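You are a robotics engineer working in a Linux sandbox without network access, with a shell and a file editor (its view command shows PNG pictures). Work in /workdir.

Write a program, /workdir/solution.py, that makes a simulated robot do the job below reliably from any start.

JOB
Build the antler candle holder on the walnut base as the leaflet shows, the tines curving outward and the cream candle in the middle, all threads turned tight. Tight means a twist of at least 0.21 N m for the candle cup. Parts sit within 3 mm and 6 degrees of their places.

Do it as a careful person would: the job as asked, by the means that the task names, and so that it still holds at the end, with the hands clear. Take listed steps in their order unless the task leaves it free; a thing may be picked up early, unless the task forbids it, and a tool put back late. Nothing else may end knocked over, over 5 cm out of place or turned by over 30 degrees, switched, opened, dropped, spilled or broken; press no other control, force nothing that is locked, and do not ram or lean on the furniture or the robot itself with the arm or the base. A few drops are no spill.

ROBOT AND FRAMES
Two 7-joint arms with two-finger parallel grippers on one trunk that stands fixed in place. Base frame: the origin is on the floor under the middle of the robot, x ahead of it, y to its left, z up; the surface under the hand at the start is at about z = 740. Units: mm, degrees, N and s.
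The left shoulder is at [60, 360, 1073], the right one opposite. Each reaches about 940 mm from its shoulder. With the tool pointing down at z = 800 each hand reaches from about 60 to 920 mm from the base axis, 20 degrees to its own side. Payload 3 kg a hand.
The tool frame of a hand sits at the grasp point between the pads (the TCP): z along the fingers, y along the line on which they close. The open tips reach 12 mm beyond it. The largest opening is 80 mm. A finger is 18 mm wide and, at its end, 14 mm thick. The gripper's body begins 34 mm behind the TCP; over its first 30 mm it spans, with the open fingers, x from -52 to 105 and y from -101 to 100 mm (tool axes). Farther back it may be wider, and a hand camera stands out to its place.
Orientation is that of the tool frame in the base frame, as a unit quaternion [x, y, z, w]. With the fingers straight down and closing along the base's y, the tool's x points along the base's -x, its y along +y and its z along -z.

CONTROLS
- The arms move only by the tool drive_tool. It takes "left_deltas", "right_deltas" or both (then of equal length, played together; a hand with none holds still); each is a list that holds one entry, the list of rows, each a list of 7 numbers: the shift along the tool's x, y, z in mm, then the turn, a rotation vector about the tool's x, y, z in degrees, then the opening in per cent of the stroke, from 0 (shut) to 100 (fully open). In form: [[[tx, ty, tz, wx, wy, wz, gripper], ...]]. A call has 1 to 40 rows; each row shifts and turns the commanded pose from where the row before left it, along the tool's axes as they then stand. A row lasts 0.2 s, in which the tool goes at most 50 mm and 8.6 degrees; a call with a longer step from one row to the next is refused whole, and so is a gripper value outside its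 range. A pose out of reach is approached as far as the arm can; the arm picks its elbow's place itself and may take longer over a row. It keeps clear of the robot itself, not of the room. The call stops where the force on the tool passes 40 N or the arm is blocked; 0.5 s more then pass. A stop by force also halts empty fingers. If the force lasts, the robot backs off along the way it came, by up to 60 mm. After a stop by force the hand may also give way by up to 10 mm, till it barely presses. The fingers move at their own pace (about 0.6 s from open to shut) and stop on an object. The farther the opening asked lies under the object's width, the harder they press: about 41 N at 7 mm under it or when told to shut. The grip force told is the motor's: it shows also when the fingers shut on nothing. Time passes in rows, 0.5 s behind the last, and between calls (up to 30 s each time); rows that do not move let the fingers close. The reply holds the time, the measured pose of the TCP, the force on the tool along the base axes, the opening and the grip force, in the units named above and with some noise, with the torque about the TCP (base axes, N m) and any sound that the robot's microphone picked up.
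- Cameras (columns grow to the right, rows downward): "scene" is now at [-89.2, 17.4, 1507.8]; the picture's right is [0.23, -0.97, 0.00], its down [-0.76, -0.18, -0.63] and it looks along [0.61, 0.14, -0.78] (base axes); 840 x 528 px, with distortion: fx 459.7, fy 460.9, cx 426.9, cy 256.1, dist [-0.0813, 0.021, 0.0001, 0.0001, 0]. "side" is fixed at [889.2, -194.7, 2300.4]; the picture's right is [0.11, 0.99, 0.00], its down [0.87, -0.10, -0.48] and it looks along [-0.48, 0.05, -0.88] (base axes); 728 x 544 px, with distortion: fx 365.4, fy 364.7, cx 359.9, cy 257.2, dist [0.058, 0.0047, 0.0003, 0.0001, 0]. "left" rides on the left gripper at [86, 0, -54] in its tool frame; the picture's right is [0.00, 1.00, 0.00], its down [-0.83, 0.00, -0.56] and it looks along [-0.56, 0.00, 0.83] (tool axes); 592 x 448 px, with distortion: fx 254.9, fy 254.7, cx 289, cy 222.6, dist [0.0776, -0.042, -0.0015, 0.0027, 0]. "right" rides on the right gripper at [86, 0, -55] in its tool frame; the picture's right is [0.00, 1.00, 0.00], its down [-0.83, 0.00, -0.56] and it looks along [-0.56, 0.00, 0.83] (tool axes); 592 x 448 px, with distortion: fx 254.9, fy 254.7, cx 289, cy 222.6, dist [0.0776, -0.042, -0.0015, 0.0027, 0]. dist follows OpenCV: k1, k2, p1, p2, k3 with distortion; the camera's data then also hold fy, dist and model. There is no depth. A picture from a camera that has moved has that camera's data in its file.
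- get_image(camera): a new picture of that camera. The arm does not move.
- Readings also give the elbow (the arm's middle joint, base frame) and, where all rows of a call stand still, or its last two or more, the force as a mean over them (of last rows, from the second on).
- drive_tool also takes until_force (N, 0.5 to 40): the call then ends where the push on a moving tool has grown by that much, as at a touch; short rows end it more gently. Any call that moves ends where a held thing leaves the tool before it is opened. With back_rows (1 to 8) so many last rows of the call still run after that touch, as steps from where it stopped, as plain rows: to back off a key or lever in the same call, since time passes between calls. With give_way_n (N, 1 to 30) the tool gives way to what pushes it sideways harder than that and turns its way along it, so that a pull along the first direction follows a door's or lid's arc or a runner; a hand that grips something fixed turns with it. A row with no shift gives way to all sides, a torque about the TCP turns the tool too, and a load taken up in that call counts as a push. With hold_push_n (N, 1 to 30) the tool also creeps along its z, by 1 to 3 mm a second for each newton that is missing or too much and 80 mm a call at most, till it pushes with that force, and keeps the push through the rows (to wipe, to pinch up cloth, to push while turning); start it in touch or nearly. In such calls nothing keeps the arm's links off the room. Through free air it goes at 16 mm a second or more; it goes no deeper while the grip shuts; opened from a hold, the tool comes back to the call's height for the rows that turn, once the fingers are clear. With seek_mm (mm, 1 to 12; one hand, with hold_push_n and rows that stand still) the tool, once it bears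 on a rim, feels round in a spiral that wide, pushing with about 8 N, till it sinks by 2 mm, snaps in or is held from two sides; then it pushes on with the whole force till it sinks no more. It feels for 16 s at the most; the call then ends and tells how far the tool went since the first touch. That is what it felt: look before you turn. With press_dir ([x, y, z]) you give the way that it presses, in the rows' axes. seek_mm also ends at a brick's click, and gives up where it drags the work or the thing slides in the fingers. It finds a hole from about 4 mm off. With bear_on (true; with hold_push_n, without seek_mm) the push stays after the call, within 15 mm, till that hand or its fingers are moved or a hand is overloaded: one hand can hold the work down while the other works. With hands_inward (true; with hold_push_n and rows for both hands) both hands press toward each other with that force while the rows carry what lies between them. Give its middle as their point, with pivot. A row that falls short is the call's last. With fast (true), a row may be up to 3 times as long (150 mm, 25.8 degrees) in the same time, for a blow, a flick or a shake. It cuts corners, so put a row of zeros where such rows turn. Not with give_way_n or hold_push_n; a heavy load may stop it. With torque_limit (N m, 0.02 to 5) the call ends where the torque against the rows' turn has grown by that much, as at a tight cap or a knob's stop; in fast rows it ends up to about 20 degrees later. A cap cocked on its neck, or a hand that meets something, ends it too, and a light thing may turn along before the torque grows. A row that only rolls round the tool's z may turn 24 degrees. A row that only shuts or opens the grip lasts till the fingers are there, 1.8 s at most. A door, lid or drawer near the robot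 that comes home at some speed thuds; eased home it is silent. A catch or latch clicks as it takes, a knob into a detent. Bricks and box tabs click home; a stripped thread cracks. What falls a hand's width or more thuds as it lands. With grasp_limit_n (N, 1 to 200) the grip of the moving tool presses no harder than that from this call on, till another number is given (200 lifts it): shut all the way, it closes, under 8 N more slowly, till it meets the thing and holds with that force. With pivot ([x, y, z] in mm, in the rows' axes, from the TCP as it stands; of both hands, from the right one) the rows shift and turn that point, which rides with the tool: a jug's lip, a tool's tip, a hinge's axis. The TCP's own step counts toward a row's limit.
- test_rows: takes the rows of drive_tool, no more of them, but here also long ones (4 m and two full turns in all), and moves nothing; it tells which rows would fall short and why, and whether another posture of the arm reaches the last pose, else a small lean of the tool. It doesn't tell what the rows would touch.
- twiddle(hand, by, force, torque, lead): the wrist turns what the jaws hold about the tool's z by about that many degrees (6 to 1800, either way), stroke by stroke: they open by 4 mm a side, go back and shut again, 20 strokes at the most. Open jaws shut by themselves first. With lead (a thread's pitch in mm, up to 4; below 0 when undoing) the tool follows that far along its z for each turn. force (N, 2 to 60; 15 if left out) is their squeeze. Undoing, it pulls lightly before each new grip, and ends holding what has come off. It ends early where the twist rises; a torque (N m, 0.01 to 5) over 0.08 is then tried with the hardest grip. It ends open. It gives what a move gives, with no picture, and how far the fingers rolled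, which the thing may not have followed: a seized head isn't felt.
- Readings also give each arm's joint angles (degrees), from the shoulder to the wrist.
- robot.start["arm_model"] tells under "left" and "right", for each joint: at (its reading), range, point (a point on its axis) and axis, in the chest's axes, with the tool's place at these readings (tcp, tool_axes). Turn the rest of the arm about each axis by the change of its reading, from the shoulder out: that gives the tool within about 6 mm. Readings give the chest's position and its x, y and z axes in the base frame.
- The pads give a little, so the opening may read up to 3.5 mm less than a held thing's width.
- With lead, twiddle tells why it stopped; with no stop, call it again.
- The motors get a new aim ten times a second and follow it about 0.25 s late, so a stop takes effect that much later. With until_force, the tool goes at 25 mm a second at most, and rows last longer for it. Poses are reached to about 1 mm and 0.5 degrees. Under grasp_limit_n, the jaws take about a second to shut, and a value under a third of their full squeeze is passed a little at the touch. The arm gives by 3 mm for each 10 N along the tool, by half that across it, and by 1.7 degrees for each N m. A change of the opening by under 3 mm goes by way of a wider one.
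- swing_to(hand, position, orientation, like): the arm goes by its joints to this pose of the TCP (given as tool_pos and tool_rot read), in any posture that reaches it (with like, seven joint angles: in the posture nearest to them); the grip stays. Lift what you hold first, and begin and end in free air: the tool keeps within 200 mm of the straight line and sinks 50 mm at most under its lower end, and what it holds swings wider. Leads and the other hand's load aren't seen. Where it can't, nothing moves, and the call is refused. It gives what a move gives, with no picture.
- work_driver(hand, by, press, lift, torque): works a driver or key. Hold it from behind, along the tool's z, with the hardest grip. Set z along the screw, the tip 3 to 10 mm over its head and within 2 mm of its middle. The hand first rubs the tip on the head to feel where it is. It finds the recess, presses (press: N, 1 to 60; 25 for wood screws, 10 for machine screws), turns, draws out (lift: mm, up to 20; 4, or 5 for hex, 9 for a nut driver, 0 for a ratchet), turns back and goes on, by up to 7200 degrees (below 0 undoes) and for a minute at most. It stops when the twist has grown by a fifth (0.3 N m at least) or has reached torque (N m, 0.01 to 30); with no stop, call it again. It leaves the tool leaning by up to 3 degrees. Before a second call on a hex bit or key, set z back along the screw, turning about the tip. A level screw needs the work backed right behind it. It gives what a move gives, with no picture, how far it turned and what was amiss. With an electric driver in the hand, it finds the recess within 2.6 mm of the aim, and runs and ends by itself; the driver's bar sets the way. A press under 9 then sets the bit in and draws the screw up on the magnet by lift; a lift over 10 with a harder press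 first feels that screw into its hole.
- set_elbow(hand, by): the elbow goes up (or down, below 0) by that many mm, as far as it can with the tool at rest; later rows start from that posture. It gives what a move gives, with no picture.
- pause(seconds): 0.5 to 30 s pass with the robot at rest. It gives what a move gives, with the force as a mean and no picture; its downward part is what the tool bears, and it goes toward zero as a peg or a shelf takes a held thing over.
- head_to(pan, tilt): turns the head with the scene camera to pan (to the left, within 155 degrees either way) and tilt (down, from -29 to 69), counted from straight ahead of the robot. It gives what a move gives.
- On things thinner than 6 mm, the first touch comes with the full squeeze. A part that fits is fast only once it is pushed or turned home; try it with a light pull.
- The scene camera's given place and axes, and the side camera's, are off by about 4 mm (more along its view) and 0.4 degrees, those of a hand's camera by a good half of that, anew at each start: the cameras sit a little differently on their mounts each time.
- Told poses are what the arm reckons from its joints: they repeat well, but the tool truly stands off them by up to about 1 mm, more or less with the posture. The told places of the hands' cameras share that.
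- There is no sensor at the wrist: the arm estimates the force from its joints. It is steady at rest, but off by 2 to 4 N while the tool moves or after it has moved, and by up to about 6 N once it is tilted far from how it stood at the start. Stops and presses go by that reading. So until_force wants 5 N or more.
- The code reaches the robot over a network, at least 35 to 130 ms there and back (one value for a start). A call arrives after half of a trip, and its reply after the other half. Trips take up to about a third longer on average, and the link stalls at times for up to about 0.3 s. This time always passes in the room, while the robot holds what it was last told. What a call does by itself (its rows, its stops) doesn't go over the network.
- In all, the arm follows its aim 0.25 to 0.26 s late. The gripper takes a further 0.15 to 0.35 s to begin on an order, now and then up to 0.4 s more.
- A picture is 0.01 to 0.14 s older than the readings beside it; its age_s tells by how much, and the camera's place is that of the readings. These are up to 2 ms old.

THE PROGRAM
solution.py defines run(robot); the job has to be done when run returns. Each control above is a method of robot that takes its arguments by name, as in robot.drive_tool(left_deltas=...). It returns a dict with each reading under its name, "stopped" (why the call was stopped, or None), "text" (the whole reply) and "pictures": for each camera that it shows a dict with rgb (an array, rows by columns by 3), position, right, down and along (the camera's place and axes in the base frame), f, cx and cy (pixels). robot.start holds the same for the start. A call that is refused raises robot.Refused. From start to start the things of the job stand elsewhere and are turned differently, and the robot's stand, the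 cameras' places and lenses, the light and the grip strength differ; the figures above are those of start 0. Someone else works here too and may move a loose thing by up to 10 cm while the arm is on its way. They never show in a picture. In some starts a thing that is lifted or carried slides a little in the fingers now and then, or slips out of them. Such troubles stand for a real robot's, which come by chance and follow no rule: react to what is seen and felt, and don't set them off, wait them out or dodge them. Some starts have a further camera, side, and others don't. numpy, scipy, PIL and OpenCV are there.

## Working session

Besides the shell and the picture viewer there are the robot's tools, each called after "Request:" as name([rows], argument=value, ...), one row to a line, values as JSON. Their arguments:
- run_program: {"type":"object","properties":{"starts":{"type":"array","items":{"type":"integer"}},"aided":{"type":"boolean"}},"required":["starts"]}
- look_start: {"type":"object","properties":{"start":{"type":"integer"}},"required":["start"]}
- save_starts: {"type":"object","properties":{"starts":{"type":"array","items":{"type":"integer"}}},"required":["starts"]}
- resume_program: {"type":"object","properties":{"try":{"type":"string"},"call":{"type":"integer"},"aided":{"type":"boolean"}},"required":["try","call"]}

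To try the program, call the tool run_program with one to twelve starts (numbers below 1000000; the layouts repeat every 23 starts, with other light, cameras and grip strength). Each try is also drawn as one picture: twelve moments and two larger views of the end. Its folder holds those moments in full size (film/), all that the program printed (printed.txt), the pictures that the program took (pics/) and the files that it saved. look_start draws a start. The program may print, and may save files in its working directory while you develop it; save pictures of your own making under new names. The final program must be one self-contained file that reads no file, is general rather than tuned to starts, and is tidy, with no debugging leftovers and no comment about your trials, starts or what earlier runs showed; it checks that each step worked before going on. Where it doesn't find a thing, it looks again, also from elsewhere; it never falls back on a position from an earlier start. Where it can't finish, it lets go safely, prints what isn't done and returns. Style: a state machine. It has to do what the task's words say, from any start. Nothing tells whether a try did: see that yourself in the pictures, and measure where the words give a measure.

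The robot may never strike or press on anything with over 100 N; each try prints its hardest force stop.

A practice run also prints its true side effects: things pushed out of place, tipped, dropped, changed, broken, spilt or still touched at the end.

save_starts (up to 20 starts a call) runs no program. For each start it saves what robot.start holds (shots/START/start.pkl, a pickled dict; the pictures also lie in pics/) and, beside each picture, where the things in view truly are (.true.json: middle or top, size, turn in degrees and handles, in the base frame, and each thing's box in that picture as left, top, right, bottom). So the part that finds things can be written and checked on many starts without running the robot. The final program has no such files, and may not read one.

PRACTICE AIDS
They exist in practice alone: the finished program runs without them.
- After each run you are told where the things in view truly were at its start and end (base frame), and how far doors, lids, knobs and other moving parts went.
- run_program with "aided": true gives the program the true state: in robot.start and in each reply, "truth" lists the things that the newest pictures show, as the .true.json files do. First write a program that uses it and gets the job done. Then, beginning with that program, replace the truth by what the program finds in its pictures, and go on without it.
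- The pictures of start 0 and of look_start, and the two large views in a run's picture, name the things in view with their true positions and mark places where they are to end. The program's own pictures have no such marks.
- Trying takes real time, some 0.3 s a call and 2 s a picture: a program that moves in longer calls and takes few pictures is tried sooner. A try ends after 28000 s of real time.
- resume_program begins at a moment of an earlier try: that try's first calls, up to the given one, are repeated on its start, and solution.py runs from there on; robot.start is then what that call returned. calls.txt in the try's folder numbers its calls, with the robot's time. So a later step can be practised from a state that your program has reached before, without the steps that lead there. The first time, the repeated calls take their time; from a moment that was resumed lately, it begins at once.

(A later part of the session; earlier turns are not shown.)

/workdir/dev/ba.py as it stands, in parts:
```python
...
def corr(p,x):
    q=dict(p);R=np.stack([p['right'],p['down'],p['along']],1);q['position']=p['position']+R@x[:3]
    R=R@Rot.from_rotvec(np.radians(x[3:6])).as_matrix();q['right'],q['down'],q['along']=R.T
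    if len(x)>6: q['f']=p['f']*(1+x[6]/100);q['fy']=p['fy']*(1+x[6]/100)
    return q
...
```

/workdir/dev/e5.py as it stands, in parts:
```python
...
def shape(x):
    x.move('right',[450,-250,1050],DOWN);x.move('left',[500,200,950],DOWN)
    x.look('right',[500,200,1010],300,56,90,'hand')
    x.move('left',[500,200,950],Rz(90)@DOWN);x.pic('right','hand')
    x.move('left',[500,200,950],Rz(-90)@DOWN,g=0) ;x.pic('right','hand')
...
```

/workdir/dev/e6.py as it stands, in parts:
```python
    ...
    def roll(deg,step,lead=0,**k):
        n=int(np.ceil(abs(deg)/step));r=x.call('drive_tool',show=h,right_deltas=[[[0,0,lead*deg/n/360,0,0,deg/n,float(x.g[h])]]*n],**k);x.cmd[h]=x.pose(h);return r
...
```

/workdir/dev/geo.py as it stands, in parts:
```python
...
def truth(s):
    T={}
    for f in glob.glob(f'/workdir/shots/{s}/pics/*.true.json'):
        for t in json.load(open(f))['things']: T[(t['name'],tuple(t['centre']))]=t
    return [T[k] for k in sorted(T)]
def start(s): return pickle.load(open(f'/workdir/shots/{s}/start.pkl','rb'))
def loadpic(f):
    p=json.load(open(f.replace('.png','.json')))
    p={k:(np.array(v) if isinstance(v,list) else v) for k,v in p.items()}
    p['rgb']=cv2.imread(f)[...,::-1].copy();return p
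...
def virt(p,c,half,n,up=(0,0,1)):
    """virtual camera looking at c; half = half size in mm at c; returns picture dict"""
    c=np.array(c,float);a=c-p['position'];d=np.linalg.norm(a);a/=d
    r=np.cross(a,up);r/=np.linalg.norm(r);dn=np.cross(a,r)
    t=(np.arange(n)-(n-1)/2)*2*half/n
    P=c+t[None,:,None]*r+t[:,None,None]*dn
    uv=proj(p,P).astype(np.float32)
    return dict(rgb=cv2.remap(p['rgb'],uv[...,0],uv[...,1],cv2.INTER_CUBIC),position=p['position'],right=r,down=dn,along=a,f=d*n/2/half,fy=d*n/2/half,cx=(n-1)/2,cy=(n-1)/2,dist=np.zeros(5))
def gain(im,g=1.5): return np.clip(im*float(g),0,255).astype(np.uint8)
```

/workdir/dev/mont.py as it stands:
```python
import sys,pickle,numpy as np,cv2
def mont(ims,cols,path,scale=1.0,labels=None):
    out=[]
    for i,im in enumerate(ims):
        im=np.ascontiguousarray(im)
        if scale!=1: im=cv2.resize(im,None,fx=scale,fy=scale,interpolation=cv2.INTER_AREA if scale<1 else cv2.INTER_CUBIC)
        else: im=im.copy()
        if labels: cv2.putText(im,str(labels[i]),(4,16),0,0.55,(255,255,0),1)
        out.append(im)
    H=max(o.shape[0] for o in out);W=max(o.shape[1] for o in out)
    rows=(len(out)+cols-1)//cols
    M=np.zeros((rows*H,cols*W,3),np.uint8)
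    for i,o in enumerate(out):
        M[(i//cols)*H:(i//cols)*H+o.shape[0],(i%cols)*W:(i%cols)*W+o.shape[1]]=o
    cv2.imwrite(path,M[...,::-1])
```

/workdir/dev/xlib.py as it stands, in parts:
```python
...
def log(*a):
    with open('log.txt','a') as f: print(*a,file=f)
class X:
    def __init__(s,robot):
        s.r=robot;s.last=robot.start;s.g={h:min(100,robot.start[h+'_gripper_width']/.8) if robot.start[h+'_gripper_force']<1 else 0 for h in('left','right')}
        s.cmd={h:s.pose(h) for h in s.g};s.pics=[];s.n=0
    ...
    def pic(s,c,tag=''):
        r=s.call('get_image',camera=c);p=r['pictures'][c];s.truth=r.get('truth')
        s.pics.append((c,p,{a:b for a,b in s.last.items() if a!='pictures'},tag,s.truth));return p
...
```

View /workdir/v/a.png

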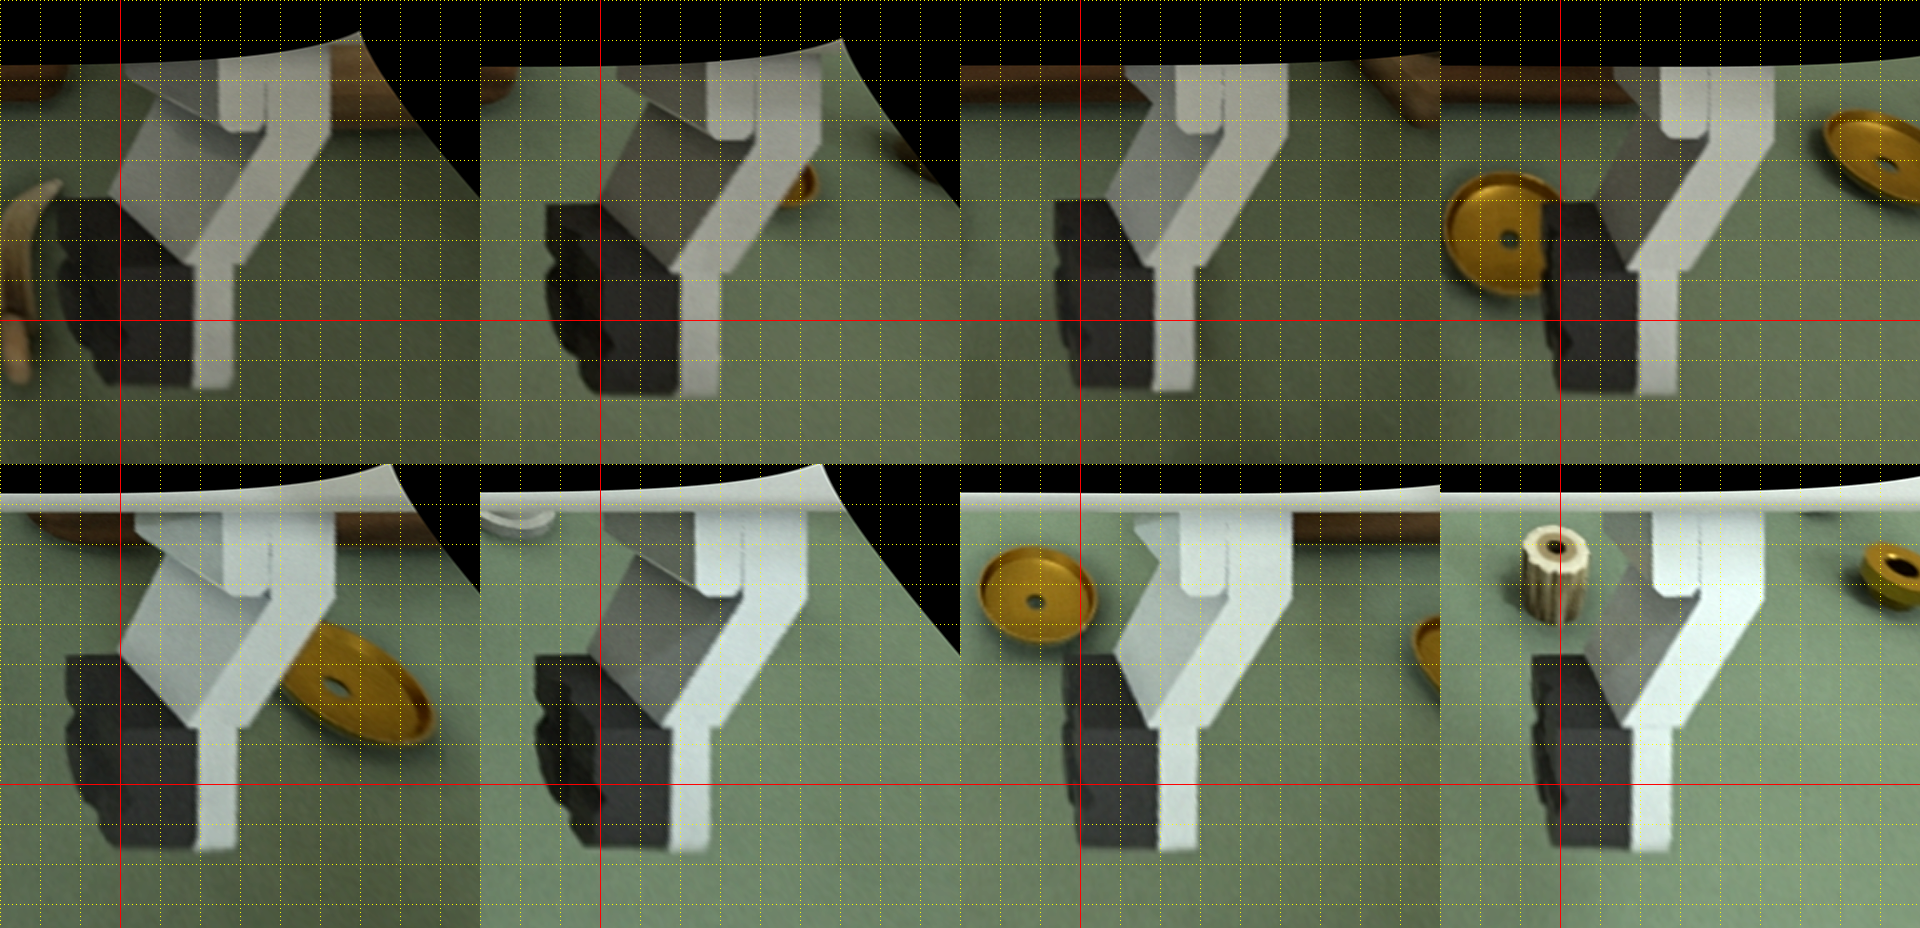

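```bash
cd /workdir && mkdir -p dev/src && cat > /tmp/a.py <<'E'
import sys;sys.path.insert(0,'dev')
from ba import *
cal={'left':([-0.79,-0.87,2.1,-0.03,0.16,0.39],[-.3,.35,1.25]),'right':([1.76,1.31,-2.29,0,0.09,-0.02],[.45,-1.13,-1.3])}
def ld(f):
    h='left' if 'left' in f else 'right';p=corr(loadpic(f),np.array(cal[h][0]));p['position']=p['position']-cal[h][1];return p
D='runs/004_start0/pics/'
def V(n,c,half,N=320):
    f=glob.glob(D+n+'*.png')[0];return gain(virt(ld(f),c,half,N)['rgb'],1.9)
ims=[V(n,[486,199,748],55) for n in('042','044','046','049','051','018')][:5]+[V('018',[803,291,748],55)]
ims+=[V('018',[803,291,748],55),V('021',[761,119,765],35),V('023',[884,-165,757],35),V('049',[393,188,756],30),V('051',[393,188,756],30),V('072',[498,71,745],35)]
ims+=[V('106',[543,-212,757],30),V('106',[540,-114,745],35),V('091',[744,-187,753],35),V('095',[744,-187,753],35),V('085',[599,370,783],50),V('081',[599,370,783],50)]
ims+=[V('029',[624,217,800],45),V('029',[624,117,810],55),V('034',[590,245,770],45),V('046',[597,167,780],25),V('036',[624,17,800],35),V('038',[590,-10,770],45)]
mont(ims,6,'v/a.png')
for t in truth(0): print(t['name'],t['centre'],t['size'],t.get('yaw'))
E
python /tmp/a.py
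```

```text
antler sleeve [543.0, -212.0, 757.0] [31.0, 29.0, 34.0] -150.0
antler sleeve [761.0, 119.0, 757.0] [31.0, 29.0, 34.0] -1.0
antler sleeve [866.0, -158.0, 757.0] [31.0, 29.0, 34.0] 159.0
antler tine [486.0, 199.0, 746.0] [18.0, 41.0, 93.0] -89.0
antler tine [519.0, 495.0, 746.0] [18.0, 41.0, 93.0] -129.0
antler tine [746.0, 249.0, 746.0] [18.0, 41.0, 93.0] -127.0
antler tine [803.0, 291.0, 746.0] [18.0, 41.0, 93.0] -142.0
candle [599.0, 370.0, 783.0] [22.0, 22.0, 77.0] 90.0
candle [669.0, 370.0, 783.0] [22.0, 22.0, 77.0] 90.0
candle [923.0, 380.0, 778.0] [22.0, 22.0, 77.0] 170.0
candle cup [393.0, 188.0, 756.0] [30.0, 30.0, 32.0] -50.0
drip pan [353.0, -5.0, 745.0] [56.0, 56.0, 11.0] 91.0
drip pan [498.0, 71.0, 745.0] [56.0, 56.0, 11.0] 77.0
drip pan [540.0, -114.0, 745.0] [56.0, 56.0, 11.0] -68.0
knobbly antler crown [744.0, -187.0, 753.0] [48.0, 46.0, 26.0] 103.0
walnut base [624.0, 117.0, 797.0] [290.0, 95.0, 113.0] -90.0
```

View /workdir/v/a.png

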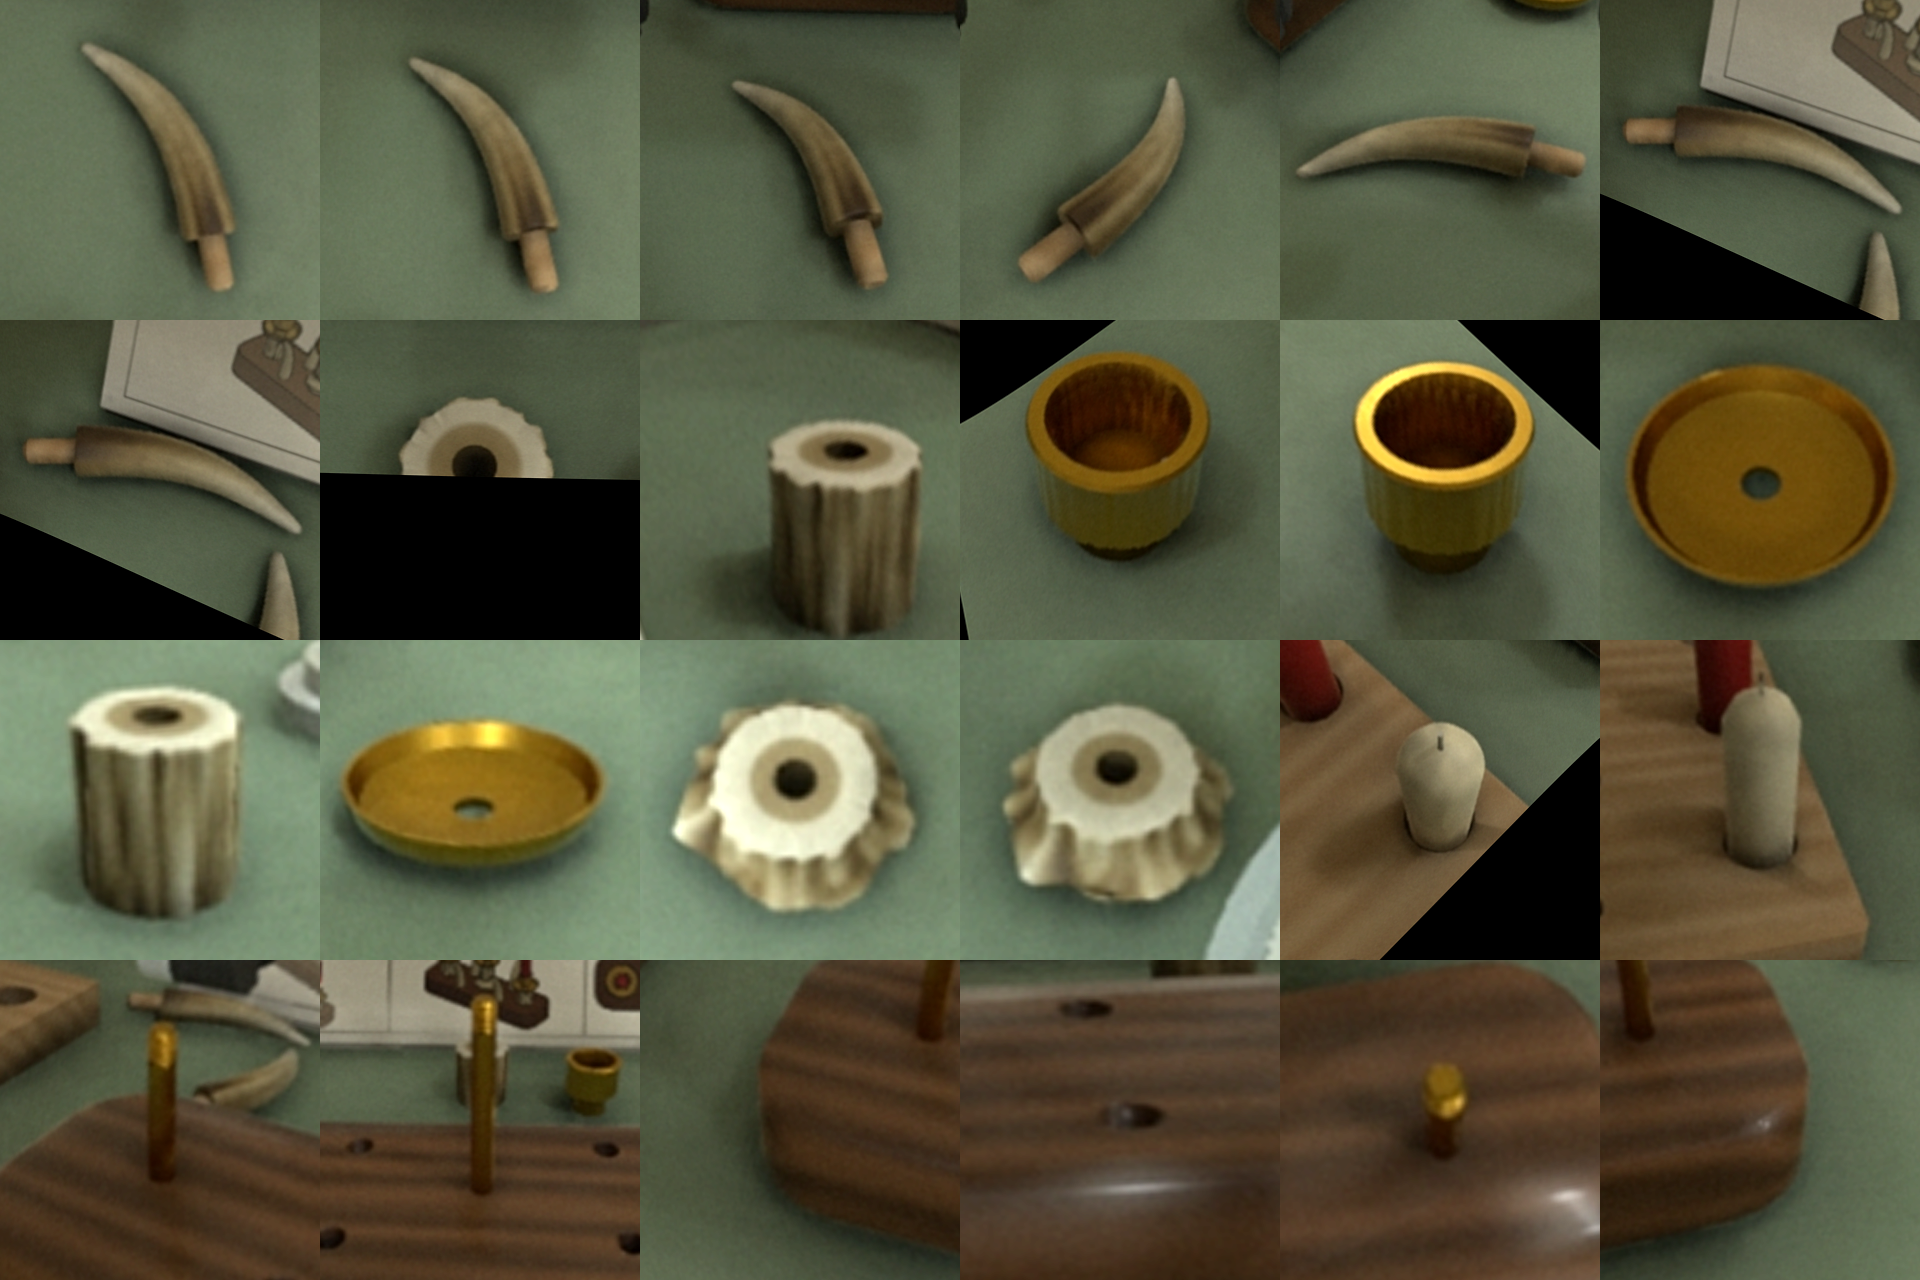

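```bash
cd /workdir && cat > dev/src/a_head.py <<'E'
"""Builds the antler candle holder on the walnut base, in the leaflet's order.

The left arm assembles. The right arm brings parts that are out of the left arm's reach and
hands it the tines, which lie flat and have to be stood up. Everything is found with the two
hand cameras by fitting simple models of the parts to the pictures. The state machine is the
class Job at the end of the file.

Units are mm, degrees and N. A pose is a 4 x 4 matrix.
"""
import enum
import itertools
from dataclasses import dataclass

import cv2
import numpy as np
from numpy.linalg import inv, norm
from scipy import ndimage
from scipy.spatial import ConvexHull, cKDTree
from scipy.spatial.transform import Rotation

# ----------------------------------------------------------------------------- geometry

X, Y, Z = np.eye(3)
TABLE = 740.0


def shift(offset):
    pose = np.eye(4)
    pose[:3, 3] = offset
    return pose


def turn(vector):
    """The pose that turns about a vector by as many degrees as the vector is long."""
    pose = np.eye(4)
    pose[:3, :3] = cv2.Rodrigues(np.radians(np.asarray(vector, float)))[0]
    return pose


def turn_of(pose):
    return Rotation.from_matrix(pose[:3, :3]).as_rotvec(degrees=True)


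def unit(vector):
    return vector / np.maximum(norm(vector, axis=-1, keepdims=True), 1e-9)


def angle(a, b):
    return np.degrees(np.arctan2(norm(np.cross(a, b)), np.dot(a, b)))


def heading(vector):
    return np.degrees(np.arctan2(vector[1], vector[0]))


def wrap(degrees):
    return (degrees + 180) % 360 - 180


def tip_over(a, b):
    """The shortest turn that takes direction a to direction b."""
    axis = np.cross(a, b)
    return turn(angle(a, b) * (unit(axis) if norm(axis) > 1e-9 else X))


def about(point, turning):
    """The same turn, made about a point."""
    return shift(point) @ turning @ shift(-np.asarray(point))


def apply(pose, points):
    return np.asarray(points) @ pose[:3, :3].T + pose[:3, 3]


def origin(pose):
    return pose[:3, 3].copy()


def ring(radius, z, count=24):
    a = np.linspace(0, 2 * np.pi, count, endpoint=False)
    return np.c_[radius * np.cos(a), radius * np.sin(a), np.full(count, float(z))]


def lathe(*profile):
    """Corners of a convex round body from its (radius, height) pairs."""
    return np.vstack([ring(radius, z) for radius, z in profile])


def board(length, width, *profile):
    """Corners of a rounded board; the profile is that of its corners, widest first."""
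    half = np.array([length, width, 0]) / 2 - profile[0][0] * (X + Y)
    return np.vstack([lathe(*profile) + half * (a, b, 0) for a in (-1, 1) for b in (-1, 1)])


def box(xs, ys, zs):
    return np.array(list(itertools.product(xs, ys, zs)), float)


def grid(xs, ys, z):
    """Points of a level grid, as an array of rows by columns by 3."""
    return np.stack([*np.meshgrid(xs, ys, indexing="ij"), np.full((len(xs), len(ys)), z)], -1)


def skin(corners, spacing=4.0):
    """Points spread over the surface of a convex body."""
    points = []
    for a, b, c in corners[ConvexHull(corners).simplices]:
        steps = np.linspace(0, 1, int(max(norm(b - a), norm(c - a)) / spacing * 1.5) + 2)
        u, v = (g.reshape(-1, 1) for g in np.meshgrid(steps, steps))
        points.append((a + u * (b - a) + v * (c - a))[(u + v).ravel() < 1.001])
    points = np.vstack(points)
    return points[np.unique(np.round(points / spacing), axis=0, return_index=True)[1]]


DOWN = turn(180 * Y)
E
cat > dev/core0.py <<'E'
# scratch version of the vision core for offline modelling
import sys;sys.path.insert(0,'/workdir/dev')
exec(open('/workdir/dev/src/a_head.py').read())
import pickle,glob,json
from geo import loadpic,start,truth,gain
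from mont import mont
np.set_printoptions(suppress=True,precision=2,linewidth=170)
MOUNT=np.array([[0,-.8267,-.5627,85.65],[1,0,0,0],[0,-.5627,.8267,-54.7],[0,0,0,1]])
def told(p):
    T=np.eye(4);T[:3]=np.stack([p[k] for k in('right','down','along','position')],1);return T
class View:
    def __init__(s,p,pose):
        s.K=np.array([[p['f'],0,p['cx']],[0,p['fy'],p['cy']],[0,0,1.]]);s.pose=pose
        m=cv2.initUndistortRectifyMap(s.K,np.array(p['dist'],float),None,s.K,p['rgb'].shape[1::-1],cv2.CV_32FC1)
        s.rgb=cv2.remap(p['rgb'].astype(np.float32),*m,cv2.INTER_CUBIC,borderMode=cv2.BORDER_REPLICATE)
        r,g,b=np.log(cv2.GaussianBlur(s.rgb,(0,0),.7).clip(0)+3).transpose(2,0,1);s.tone=np.dstack([r-g,b-g,g])
    def project(s,P):
        c=apply(inv(s.pose),P);return (c/np.maximum(c[...,2:],1))@s.K[:2].T
    def sample(s,im,px): return cv2.remap(im,px.astype(np.float32),None,cv2.INTER_LINEAR,borderMode=cv2.BORDER_REPLICATE)
E
cat > /tmp/a.py <<'E'
import sys;sys.path.insert(0,'dev')
from core0 import *
# finger edges: (a,b,polarity) ; normal = to the left of a->b decided by 'out' vector
E=[((9,9.3,-5),(9,9.3,6.5),(0,1,0),1),((9,14.2,-5),(9,14.2,6.5),(0,1,0),-1),((9,1,8.3),(9,7.5,8.3),(0,0,1),1),((9,10.7,8.3),(9,12.8,8.3),(0,0,1),-1),
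   ((9,16.7,-9),(9,25.1,-21),(0,.82,.57),-1),((9,26.5,-25),(9,26.5,-30),(0,1,0),-1),((-9,1.5,-6),(-9,7,-6),(0,0,-1),1)]
def model(off,w=80):
    P=[];N=[];S=[];I=[]
    for sg in(1,-1):
        for i,(a,b,n,s) in enumerate(E):
            q=np.linspace(a,b,8)+off[i]*np.array(n)+[0,w/2,0];P.append(q*[1,sg,1]);N.append(np.tile(np.r_[np.subtract(b,a)*[1,sg,1],np.array(n)*[1,sg,1]],(8,1)));S+=[s]*8;I+=[i]*8
    return np.vstack(P),np.vstack(N),np.array(S),np.array(I)
def calib(p,off,w=80,sig=(3,3,3,.01,.01,.5)):
    v=View(p,MOUNT);P,N,S,I=model(off,w);g=cv2.GaussianBlur(v.rgb.mean(2),(0,0),.7)
    px=v.project(P);t=unit(v.project(P+N[:,:3])-px);n=t[:,::-1]*[1,-1];n*=np.sign(((v.project(P+N[:,3:])-px)*n).sum(1))[:,None]*S[:,None]
    r=np.arange(-7,7.1,.7);D=box(r,r,r);q=v.project(P-D[:,None])
    sc=np.clip(v.sample(v.tone[...,2],q+2*n)-v.sample(v.tone[...,2],q-2*n),-.3,.6).mean(1)
    v.pose=shift(D[sc.argmax()])@MOUNT;ts=np.arange(-3,3.01,.25)
    for it in range(4):
        px=v.project(P);q=px[:,None]+ts[:,None]*n[:,None];d=np.maximum(v.sample(g,q+.7*n[:,None])-v.sample(g,q-.7*n[:,None]),0)+1e-6
        d=np.maximum(d-.5*d.max(1,keepdims=True),0);o=(d*ts).sum(1)/d.sum(1)
        T=v.pose;J=[]
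        for k in np.eye(6)*.01:
            v.pose=T@shift(k[:3])@turn(k[3:]);J.append(((v.project(P)-px)*n).sum(1)/.01)
        J=np.array(J).T;W=1/(1+(o/(1 if it<2 else .3))**2)/.3**2*(px[:,1]<436)
        x=np.linalg.solve(J.T*W@J+np.diag(1/np.array(sig)**2),J.T*W@o);v.pose=T@shift(x[:3])@turn(x[3:])
    D=inv(MOUNT)@v.pose;sc_=np.array([((v.project(P+N[:,3:]*.1)-px)*n).sum(1)*10])[0]
    return np.r_[origin(D),turn_of(D)],np.array([np.median((o/sc_)[I==i]) for i in range(len(E))]),np.median(abs(o)),sc.max()
PP=[start(s)['pictures'][h] for s in range(40) for h in('left','right')]
off=np.zeros(len(E))
for it in range(2):
    R=[calib(p,off) for p in PP];off+=np.median([r[1] for r in R],0);X_=np.array([r[0] for r in R])
    print(off,X_.mean(0),X_.std(0),np.percentile([r[2] for r in R],[50,100]),np.percentile([r[3] for r in R],[0,50]))
print(X_[:2],abs(X_).max(0),X_[::2].mean(0),X_[1::2].mean(0))
A=pickle.load(open(f'runs/007_start0/pics.pkl','rb'))
for a in A[:4]+A[9:13]: print(a[0],calib(a[1],off,min(80,a[2][a[0]+'_gripper_width']))[0],calib(a[1],off,min(80,a[2][a[0]+'_gripper_width']),(3,3,3,1,1,1))[0])
E
python /tmp/a.py
```

```text
[-0.09 -0.02  0.07  0.14  0.15 -0.03  0.21] [ 0.35  0.37 -0.97  0.01  0.    0.01] [1.18 1.48 2.72 0.01 0.   0.16] [0.48 1.24] [0.22 0.33]
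[-0.11 -0.04  0.07  0.21  0.18 -0.05  0.24] [ 0.31  0.41 -0.92  0.   -0.    0.  ] [1.18 1.51 2.64 0.01 0.   0.15] [0.35 1.31] [0.21 0.33]
[[-0.54 -0.43  2.5  -0.    0.   -0.04]
 [ 1.55  1.09 -1.92  0.    0.   -0.02]] [4.13 3.46 6.46 0.02 0.01 0.34] [ 0.1   0.61 -1.11  0.   -0.    0.03] [ 0.53  0.21 -0.73  0.    0.   -0.02]
left [-0.58 -0.39  2.49 -0.   -0.   -0.05] [ 0.02 -0.42  2.51 -0.02 -0.26  0.05]
left [-0.71 -0.5   2.3  -0.02  0.   -0.08] [-0.99 -2.65  3.6  -1.5   0.2  -0.09]
left [-0.6  -0.38  2.44 -0.01 -0.   -0.07] [-0.25 -0.51  2.54 -0.1  -0.15 -0.  ]
left [-0.56 -0.4   2.5  -0.   -0.   -0.05] [ 0.12 -0.48  2.55 -0.06 -0.29  0.07]
right [ 1.49  1.08 -2.01 -0.01  0.    0.01] [ 1.18  0.65 -1.73 -0.29  0.14 -0.04]
right [ 1.43  0.92 -2.41 -0.02  0.   -0.02] [ 0.28 -1.45 -0.71 -1.59  0.64 -0.25]
right [ 1.54  1.09 -1.77 -0.01  0.    0.01] [ 1.17  0.67 -1.54 -0.29  0.16 -0.04]
right [ 1.48  1.11 -1.87 -0.01  0.   -0.02] [ 1.11  0.62 -1.54 -0.34  0.16 -0.08]
```

```bash
cd /workdir && cat > dev/src/b_shapes.py <<'E'


# ----------------------------------------------------------------------------- the parts

class Kind:
    """The shape of a kind of part, with z along its axis as it is mounted.

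    pieces are convex bodies as (colour, corners). marks are circles that face up and are darker
    inside, as (centre, radius). heart is a point well inside, width what the jaws read on it.
    """

    def __init__(self, name, pieces, heart, marks=(), width=0.0):
        self.name, self.pieces, self.marks, self.width = name, pieces, marks, width
        self.heart = np.array(heart, float)
        self.colour = pieces[0][0]
        self.corners = np.vstack([corners for _, corners in pieces])
        self.cloud = np.vstack([skin(corners) for _, corners in pieces])
        self.height = self.corners[:, 2].max()


STUDS = np.array([(-100, 0, 87), (100, 0, 87), (0, 0, 113.0)])
HOLES = box((-50, 50), (-27, 27), (40,))
PEG_LENGTH = 18.0
# Along the tine from its shoulder to its tip: outward, up, radius.
TINE_LINE = np.array([(0, 0, 9.0), (0.7, 12, 8.4), (2.9, 24, 7.6), (6.6, 36, 6.8), (11.9, 47, 5.8),
                      (17.5, 57, 4.8), (23.6, 66, 3.5), (30.5, 74.5, 1.5)])


def tine_section(height):
    """The pose of the tine's cross-section at a height over its shoulder, and its radius."""
    out, up, radius = TINE_LINE.T
    slope = np.interp(height, up, np.r_[0, np.gradient(out, up)[1:]])
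    centre = np.interp(height, up, out) * X + height * Z
    thickness = np.interp(height, up, radius) if height >= 0 else 4.8
    return shift(centre) @ turn(np.degrees(np.arctan(slope)) * Y), thickness


def tine_pieces():
    rings = [apply(pose, ring(r, 0, 16)) for pose, r in map(tine_section, TINE_LINE[:, 1])]
    body = [("bone", np.vstack(pair)) for pair in zip(rings, rings[1:])]
    return body + [("bone", lathe((3.9, -PEG_LENGTH), (4.8, 1 - PEG_LENGTH), (4.8, 0)))]


def candle(name, colour):
    return Kind(name, [(colour, lathe((10, 0), (10.8, 1), (10.8, 62), (7.5, 67), (2, 71)))],
                heart=45 * Z, width=21.3)


BASE = Kind("base",
            [("walnut", board(290, 95, (30, 0), (30, 36), (26, 40)))]
            + [("brass", lathe((3.9, 40), (3.9, top - 1), (3, top)) + x * X) for x, _, top in STUDS],
            heart=(25, 0, 38), marks=[(hole, 5.0) for hole in HOLES])
RACK = Kind("rack", [("oak", board(215, 115, (3, 0), (3, 26)))], heart=24 * Z)
CROWN = Kind("crown", [("bone", lathe((18, 0), (22, 10), (16.5, 26)))], heart=15 * Z,
             marks=[(26 * Z, 4.4), (26 * Z, 9.6)], width=44)
SLEEVE = Kind("sleeve", [("bone", lathe((15, 0), (15, 34)))], heart=20 * Z,
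              marks=[(34 * Z, 4.4), (34 * Z, 9.2)], width=29.7)
PAN = Kind("pan", [("brass", lathe((24, 0), (28, 10.5)))], heart=(12, 0, 5), width=54.5)
CUP = Kind("cup", [("brass", lathe((14, 11), (14, 30))), ("brass", lathe((15, 30), (15, 32))),
                   ("brass", lathe((9.5, 0), (9.5, 11)))],
           heart=21 * Z, marks=[(32 * Z, 11.8)], width=29)
TINE = Kind("tine", tine_pieces(), heart=(2.9, 0, 24))
RED, CREAM = candle("red candle", "red"), candle("cream candle", "cream")


@dataclass(eq=False)
class Thing:
    kind: Kind
    pose: np.ndarray

    @property
    def heart(self):
        return apply(self.pose, self.kind.heart)

    @property
    def axis(self):
        return self.pose[:3, 2]

    @property
    def cloud(self):
        return apply(self.pose, self.kind.cloud)

    @property
    def pieces(self):
        return [apply(self.pose, corners) for _, corners in self.kind.pieces]
E
cat > dev/src/c_vision.py <<'E'


# ----------------------------------------------------------------------------- pictures

CAMERA_MOUNT = np.array([[0, -0.8267, -0.5627, 85.65], [1, 0, 0, 0],
                         [0, -0.5627, 0.8267, -54.7], [0, 0, 0, 1]])
FINGER = [np.vstack([box((-9, 9), (0, 14.2), (-7, 8.4)), box((-4, 4), (0, 14.2), (12,))]),
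          np.vstack([box((-9, 9), (8, 15.5), (-7,)), box((-9, 9), (17, 26.5), (-23,))]),
          box((-10, 10), (12, 26.5), (-34, -23))]
PALM = box((-18, 18), (-100, 100), (-40, -35))
# Edges of a finger that its camera sees: two ends and the way to the brighter side.
FINGER_EDGES = [((9, 9.2, -5), (9, 9.2, 1), Y), ((9, 9.2, 1), (9, 9.2, 6.5), Y),
                ((9, 14.2, -5), (9, 14.2, 6.5), -Y),
                ((9, 1, 8.4), (9, 7.5, 8.4), Z), ((-9, 1.5, -6.2), (-9, 7, -6.2), -Z)]
# Ranges of log(R/G) and log(B/G), counted from the colour of the table.
COLOURS = {"table": ((-0.2, 0.075), (-0.2, 0.1)), "bone": ((0.14, 0.6), (-0.45, 0.12)),
           "cream": ((0.12, 0.33), (-0.3, 0.12)), "oak": ((0.33, 0.7), (-0.5, 0)),
           "walnut": ((0.25, 1.0), (-0.45, 0.3)), "brass": ((0.15, 2.0), (-4, -0.5)),
           "red": ((0.8, 4), (-0.3, 1))}
EDGE_WEIGHTS = np.array([3.0, 1.0, 0.7])


class View:
    """A picture without lens distortion, with its camera's pose (x right, y down, z ahead)."""

    def __init__(self, picture):
        self.pose = np.eye(4)
        self.pose[:3] = np.stack([picture[k] for k in ("right", "down", "along", "position")], 1)
        self.lens = np.array([[picture["f"], 0, picture["cx"]],
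                              [0, picture.get("fy", picture["f"]), picture["cy"]], [0, 0, 1.0]])
        rgb = np.asarray(picture["rgb"], np.float32)
        maps = cv2.initUndistortRectifyMap(self.lens, np.array(picture.get("dist", [0.0] * 5)),
                                           None, self.lens, rgb.shape[1::-1], cv2.CV_32FC1)
        self.rgb = cv2.remap(rgb, *maps, cv2.INTER_CUBIC, borderMode=cv2.BORDER_REPLICATE)
        self.open = cv2.remap(np.ones(rgb.shape[:2], np.uint8), *maps, cv2.INTER_NEAREST)
        red, green, blue = np.log(cv2.GaussianBlur(self.rgb, (0, 0), 0.7).clip(0) + 4).T
        self.tone = np.ascontiguousarray(np.array([red - green, blue - green, green]).T)
        self.colours = {}

    def project(self, points):
        seen = apply(inv(self.pose), points)
        return (seen / np.maximum(seen[..., 2:], 1.0)) @ self.lens[:2].T

    @staticmethod
    def read(image, pixels):
        """The image's values at any array of pixels; nought outside it."""
        flat = np.clip(pixels, -99, 9999).reshape(-1, 2).astype(np.float32)
        rows = np.pad(flat, ((0, 512 - len(flat) % 512), (0, 0))).reshape(-1, 512, 2)
        values = cv2.remap(image, rows, None, cv2.INTER_LINEAR).reshape(-1, *image.shape[2:])
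        return values[:len(flat)].reshape(pixels.shape[:-1] + image.shape[2:])

    def colour(self, name):
        """How well each pixel matches a colour, from 0 to 1."""
        if name not in self.colours:
            (a0, a1), (b0, b1) = COLOURS[name]
            a, b = self.tone[..., 0], self.tone[..., 1]
            inside = np.minimum.reduce([a - a0, a1 - a, (b - b0) / 2, (b1 - b) / 2])
            self.colours[name] = np.clip(0.5 + inside / 0.06, 0, 1)
        return self.colours[name]

    def open_past(self, pieces):
        """The mask of the pixels that these convex bodies do not cover."""
        covered = np.zeros_like(self.open)
        for corners in pieces:
            hull = cv2.convexHull(np.clip(self.project(corners), -9999, 9999).astype(np.float32))
            cv2.fillConvexPoly(covered, np.round(hull).astype(np.int32), 1)
        return self.open & ~cv2.dilate(covered, np.ones((5, 5), np.uint8))

    def open_to(self, point, things):
        """The mask of the pixels not covered by those things that are nearer than a point."""
        eye = origin(self.pose)
        return self.open_past([piece for thing in things for piece in thing.pieces
                               if hides(piece, point, eye)])


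def hides(corners, point, eye):
    """Whether a convex body can come between the eye and what is round a point."""
    low, high = corners.min(0), corners.max(0)
    if high[2] < point[2] - 10 or norm((low + high) / 2 - point) > norm(eye - point):
        return False
    faces = ConvexHull(corners).equations
    face = faces[np.argmax(faces @ np.r_[point, 1])]
    return face[:3] @ unit(eye - point) < 0


def hand_pieces(opening):
    return [PALM] + [(piece + opening / 2 * Y) * (1, side, 1) for piece in FINGER for side in (1, -1)]


def mount_error(views, opening):
    """How far a hand's camera sits off its nominal mount, judged by where it sees the fingers."""
    view, light = views[0], np.mean([v.rgb.mean(2) for v in views], 0)
    light = cv2.GaussianBlur(np.sqrt(light.clip(0)), (0, 0), 0.7)
    points, brighter = [], []
    for (a, b, way), side in itertools.product(FINGER_EDGES, (1, -1)):
        points.extend((np.linspace(a, b, 6) + opening / 2 * Y) * (1, side, 1))
        brighter.extend([way * (1, side, 1)] * 6)
    tool = view.pose @ inv(CAMERA_MOUNT)
    best = np.zeros(3)
    for step, count, across in ((0.8, 12, 0.9), (0.25, 6, 0.5), (0.06, 6, 0.5)):
        tries = best + box(*[step * np.arange(-count, count + 1)] * 3)
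        bright, dark = (view.read(light, view.project(apply(
            tool, np.add(points, np.multiply(brighter, s)) - tries[:, None]))) for s in (across, -across))
        best = tries[np.argmax((bright - dark).mean(1))]
    return best


# ----------------------------------------------------------------------------- fitting

def outline(thing, view, step=2.5):
    """Points on a thing's silhouette: yields (colour, points, outward normals in the picture)."""
    hulls = []
    for (colour, _), corners in zip(thing.kind.pieces, thing.pieces):
        pixels = view.project(corners)
        order = cv2.convexHull(pixels.astype(np.float32), returnPoints=False).ravel()
        order = np.r_[order, order[0]]
        sides = np.diff(pixels[order], axis=0)
        normals = unit(sides)[:, ::-1] * (1, -1)
        hulls.append((colour, corners[order], np.r_[0, np.cumsum(norm(sides, axis=1))], normals,
                      np.sum(normals * pixels[order[1:]], 1)))
    for colour, corners, way, normals, _ in hulls:
        count = int(np.clip(way[-1] / step, 4, 150))
        at = np.interp((np.arange(count) + 0.5) / count * way[-1], way, np.arange(len(way)))
        side = np.minimum(at.astype(int), len(normals) - 1)
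        points = corners[side] + (at - side)[:, None] * (corners[side + 1] - corners[side])
        beyond = view.project(points) + 0.7 * normals[side]
        free = np.all([(beyond @ n.T > d).any(1) for c, _, _, n, d in hulls if c == colour], 0)
        yield colour, points[free], normals[side][free]


def mark_lines(thing, view):
    """Points on the marks that face the camera, in the form that outline gives."""
    for centre, radius in thing.kind.marks:
        if unit(origin(view.pose) - apply(thing.pose, centre)) @ thing.axis > 0.25:
            points = apply(thing.pose, ring(radius, 0) + centre)
            pixels = view.project(points)
            along = unit(np.roll(pixels, -1, 0) - np.roll(pixels, 1, 0))
            yield "mark", points, along[:, ::-1] * (-1, 1)


def find_edges(thing, view, mask, reach):
    """For each visible point of the model's lines, how far off the edge is in the picture.

    Returns the points, their normals, the offsets in pixels and how clear each edge is (0 to 1).
    """
    steps = np.arange(-reach - 2, reach + 2.01, 0.5)
    at = steps[4:-4]
    found = []
    for colour, points, normals in itertools.chain(outline(thing, view), mark_lines(thing, view)):
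        line = view.project(points)[:, None] + steps[:, None] * normals[:, None]
        seen = view.read(mask, line[:, abs(steps) <= 1.5]).all(1)
        line = line[seen]
        tone = view.read(view.tone, line)
        change = tone[:, 6:-2] - tone[:, 2:-6]
        if colour == "mark":
            light = np.exp(tone[..., 2])
            strength = 2 * (light[:, 6:-2] - light[:, 2:-6]).clip(0) / light.mean(1, keepdims=True)
        else:
            match = view.read(view.colour(colour), line)
            strength = (norm(change * EDGE_WEIGHTS, axis=2) * (0.2 + 0.8 * match[:, :-8])
                        * (1 - 0.75 * match[:, 8:]))
        peak = np.argmax(strength * (1 - 0.4 * (at / reach) ** 2), 1)
        top = strength[np.arange(len(peak)), peak]
        crest = (strength - 0.6 * top[:, None]).clip(0) * (abs(at - at[peak, None]) < 1.6) + 1e-9
        found.append((points[seen], normals[seen], crest @ at / crest.sum(1), np.minimum(top / 0.3, 1)))
    return [np.concatenate(column) for column in zip(*found)]


def fit(thing, views, leeway, others=(), frame=None, reach=5.0):
    """Moves a thing till its lines lie on the edges in the views; returns the share that do.

    leeway is how far it may plausibly be off along and about the axes of frame (the base's axes
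    at its heart if left out). Views after the first may each be off by a pixel or two.
    """
    frame = shift(thing.heart) if frame is None else frame
    rest = inv(frame) @ thing.pose
    masks = [view.open_to(thing.heart, [o for o in others if o is not thing]) for view in views]
    stiffness = 1 / np.maximum(np.r_[leeway, 0, 0, [1.5] * (2 * len(views) - 2)], 1e-3) ** 2
    moved = np.zeros(len(stiffness))
    for span in (reach, reach, max(3.0, reach // 2), 3.0, 2.0, 2.0, 2.0):
        system, pull = np.diag(stiffness), -stiffness * moved
        agreed = counted = 0
        centre = origin(frame) + frame[:3, :3] @ moved[:3]
        for i, (view, mask) in enumerate(zip(views, masks)):
            slip = slice(6 + 2 * i, 8 + 2 * i)
            view.lens[:2, 2] += moved[slip]
            points, normals, offsets, clear = find_edges(thing, view, mask, span)
            view.lens[:2, 2] -= moved[slip]
            pixels = view.project(points)
            slope = np.stack([np.sum((view.project(points + 0.1 * axis) - pixels) * normals, 1)
                              for axis in frame[:3, :3].T], 1) * 10
            rows = np.zeros((len(points), len(moved)))
            rows[:, :3], rows[:, slip] = slope, normals
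            rows[:, 3:6] = np.radians(np.cross((points - centre) @ frame[:3, :3], slope))
            weight = clear / (1 + (offsets / (0.4 * span)) ** 2) ** 2
            system += rows.T * weight @ rows
            pull += rows.T @ (weight * offsets)
            agreed += np.sum((abs(offsets) < 1.0) * clear)
            counted += len(points)
        moved += np.linalg.solve(system, pull)
        thing.pose = frame @ shift(moved[:3]) @ turn(moved[3:6]) @ rest
    return agreed / max(counted, 20)
E
cat > dev/core.py <<'E'
# loads the program's sources for offline work
import sys,glob,pickle,json,time;sys.path.insert(0,'/workdir/dev')
for _f in sorted(glob.glob('/workdir/dev/src/*.py')): exec(compile(open(_f).read(),_f,'exec'))
from geo import loadpic,start,truth,gain
from mont import mont
np.set_printoptions(suppress=True,precision=2,linewidth=170)
def table_tone0(views):
    t=np.vstack([v.read(v.tone,px)[v.read(v.open,px)>0] for v in views for px in [v.project(grid(np.arange(300,820,8.),np.arange(-300,500,8.),TABLE))]])[:,:2]
    m=np.median(t[t[:,0]<np.percentile(t[:,0],30)],0)
    for i in range(5): m=np.median(t[norm(t-m,axis=1)<.08],0)
    return m
def prep(pics,s,h,widths=None,calpics=None):
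    d=start(s);v0=View(d['pictures'][h]);bias=origin(v0.pose@inv(CAMERA_MOUNT))-d[h+'_tool_pos']
    V=[View(p) for p in pics];C=[View(p) for p in calpics] if calpics else V[:8]
    e=mount_error(C,80);m=table_tone0(C)
    for i,v in enumerate(V):
        v.tool=shift(-bias)@v.pose@inv(CAMERA_MOUNT);v.pose=v.tool@shift(e)@CAMERA_MOUNT
        v.open=v.open_past([apply(v.tool,p) for p in hand_pieces(widths[i] if widths else 80)]);v.tone[...,:2]-=m
    return V
def survey_views(s,run='006'):
    S=pickle.load(open(f'/workdir/runs/{run}_start{s}/survey.pkl','rb'))
    return [v for h in('left','right') for v in prep([p for a,p,r in S if a==h],s,h)]
def zoom(v,things,c=None,half=45,N=320,edges=True,others=(),g=1.7):
    c=things[0].heart if c is None else np.array(c,float);px=v.project(c);r=half*v.lens[0,0]/apply(inv(v.pose),c)[2];k=N/2/r
    M=np.array([[-k,0,N/2+k*px[0]],[0,-k,N/2+k*px[1]]]);im=gain(cv2.warpAffine(v.rgb*(.6+.4*v.open[...,None]),M,(N,N),flags=cv2.INTER_CUBIC),g)
    for t in things:
        P,n,o,cl=find_edges(t,v,v.open_to(t.heart,[x for x in others if x is not t]),2.)
        for p,nn,oo,c_ in zip(v.project(P),n,o,cl):
            q=M@np.r_[p,1];e=M@np.r_[p+nn*oo,1]
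            if edges: cv2.line(im,tuple(q.round().astype(int)),tuple(e.round().astype(int)),(255,0,255),1)
            cv2.circle(im,tuple(q.round().astype(int)),1,(0,255,255) if c_>.6 else (60,60,255),-1)
    return im
E
cat > dev/m3.py <<'E'
from core import *
import core
fs=sorted(glob.glob('/workdir/runs/004_start0/pics/*left.png'));L=dict(zip([f.split('/')[-1][:3] for f in fs],prep([loadpic(f) for f in fs],0,'left',calpics=[loadpic(f) for f in fs[16:26]])))
fs=sorted(glob.glob('/workdir/runs/004_start0/pics/*right.png'))[1:];L.update(zip([f.split('/')[-1][:3] for f in fs],prep([loadpic(f) for f in fs],0,'right')))
def VV(*n): return [L['%03d'%i] for i in n]
def lying(xy,yaw,side): return shift([*xy,748])@turn(yaw*Z)@turn(90*side*X)@shift(-TINE.heart)
def besttine(xy,V):
    R=[]
    for yaw in range(0,360,20):
        for side in(1,-1):
            t=Thing(TINE,lying(xy,yaw,side));R.append((fit(t,V[:1],[10,10,0,0,0,20],reach=10.),t))
    return max(R,key=lambda r:r[0])[1]
if __name__=='__main__':
    sets=[]
    for xy,V in(((486,196),VV(42,44,46,49,51)),((803,295),VV(18,78,83)),((746,249),VV(78,83,31))):
        t=besttine(xy,V);sets.append((t,V));t0=time.time();print(fit(t,V,[5,5,3,10,10,10]),t.heart,t.pose[2,:3],time.time()-t0)
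    from scipy.optimize import least_squares
    for it in range(6):
        A=[];y=[]
        for t,V in sets:
            fit(t,V,[5,5,3,10,10,10])
            for v in V:
                u=Thing(t.kind,t.pose.copy());fit(u,[v],[1,1,0,0,0,0],frame=shift(t.heart-origin(v.pose))@v.pose)
                P,n,o,c=find_edges(u,v,v.open,2.5);px=v.project(P)
                g=np.stack([np.sum((v.project(P+.1*a)-px)*n,1)*10 for a in t.pose[:3,:3].T],1);k=norm(g,axis=1);g/=k[:,None]
                Q=apply(inv(u.pose),P);zs=np.arange(0,TINE_LINE[-1,1],.25);C=np.c_[np.interp(zs,TINE_LINE[:,1],TINE_LINE[:,0]),0*zs,zs]
                for q,gg,oo,cc,kk in zip(Q,g,o,c,k):
                    r=np.zeros(20)
                    if q[2]<-.5:
                        r[16]=norm(gg[:2]);r[17]=max(0,-gg[2])
                    else:
                        z=zs[norm(C-q,axis=1).argmin()];w=np.array([np.interp(z,TINE_LINE[:,1],e) for e in np.eye(8)])
                        tg=tine_section(z)[0][:3,2];r[:8]=w*gg[0];r[0]=0;r[8:16]=w*norm(np.cross(gg,tg));r[18]=w[-1]*gg[2]
                    wt=cc*kk/(1+oo**2);A.append(r*wt);y.append(oo/kk*wt)
        A=np.array(A);x=np.linalg.solve(A.T@A+np.eye(20)*.5,A.T@y)
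        TINE_LINE[:,0]+=x[:8];TINE_LINE[:,2]+=x[8:16];TINE_LINE[-1,1]+=x[18];K=Kind('tine',tine_pieces(),TINE.heart)
        for t,V in sets:t.kind=K
    print(TINE_LINE.T,x[16:18],[(t.heart,t.pose[2,:3]) for t,V in sets])
    ims=[zoom(v,[t],half=58,N=380) for t,V in sets for v in V][:10]
    mont(ims,5,'/workdir/v/a.png')
E
cd dev && time python m3.py
```

```text
0.556542428282483 [484.06 188.85 751.78] [-0.26  0.97 -0.  ] 0.1970231533050537
0.42242000909437094 [807.83 297.85 751.36] [-0.27 -0.96  0.03] 0.1112356185913086
0.626860818410144 [738.68 242.07 751.12] [-0.24  0.97 -0.02] 0.09839224815368652
[[ 0.    1.03  2.55  5.82 10.68 17.54 25.56 31.89]
 [ 0.   12.   24.   36.   47.   57.   66.   72.56]
 [ 9.04  8.97  8.26  7.48  6.41  5.03  3.33  1.61]] [-0.06  0.07] [(array([484.25, 188.78, 750.5 ]), array([-0.18,  0.98, -0.02])), (array([809.1 , 298.11, 751.17]), array([-0.26, -0.97,  0.  ])), (array([738.14, 241.68, 751.64]), array([-0.16,  0.99, -0.04]))]
real	0m16.057s
user	0m15.605s
sys	0m0.701s
```

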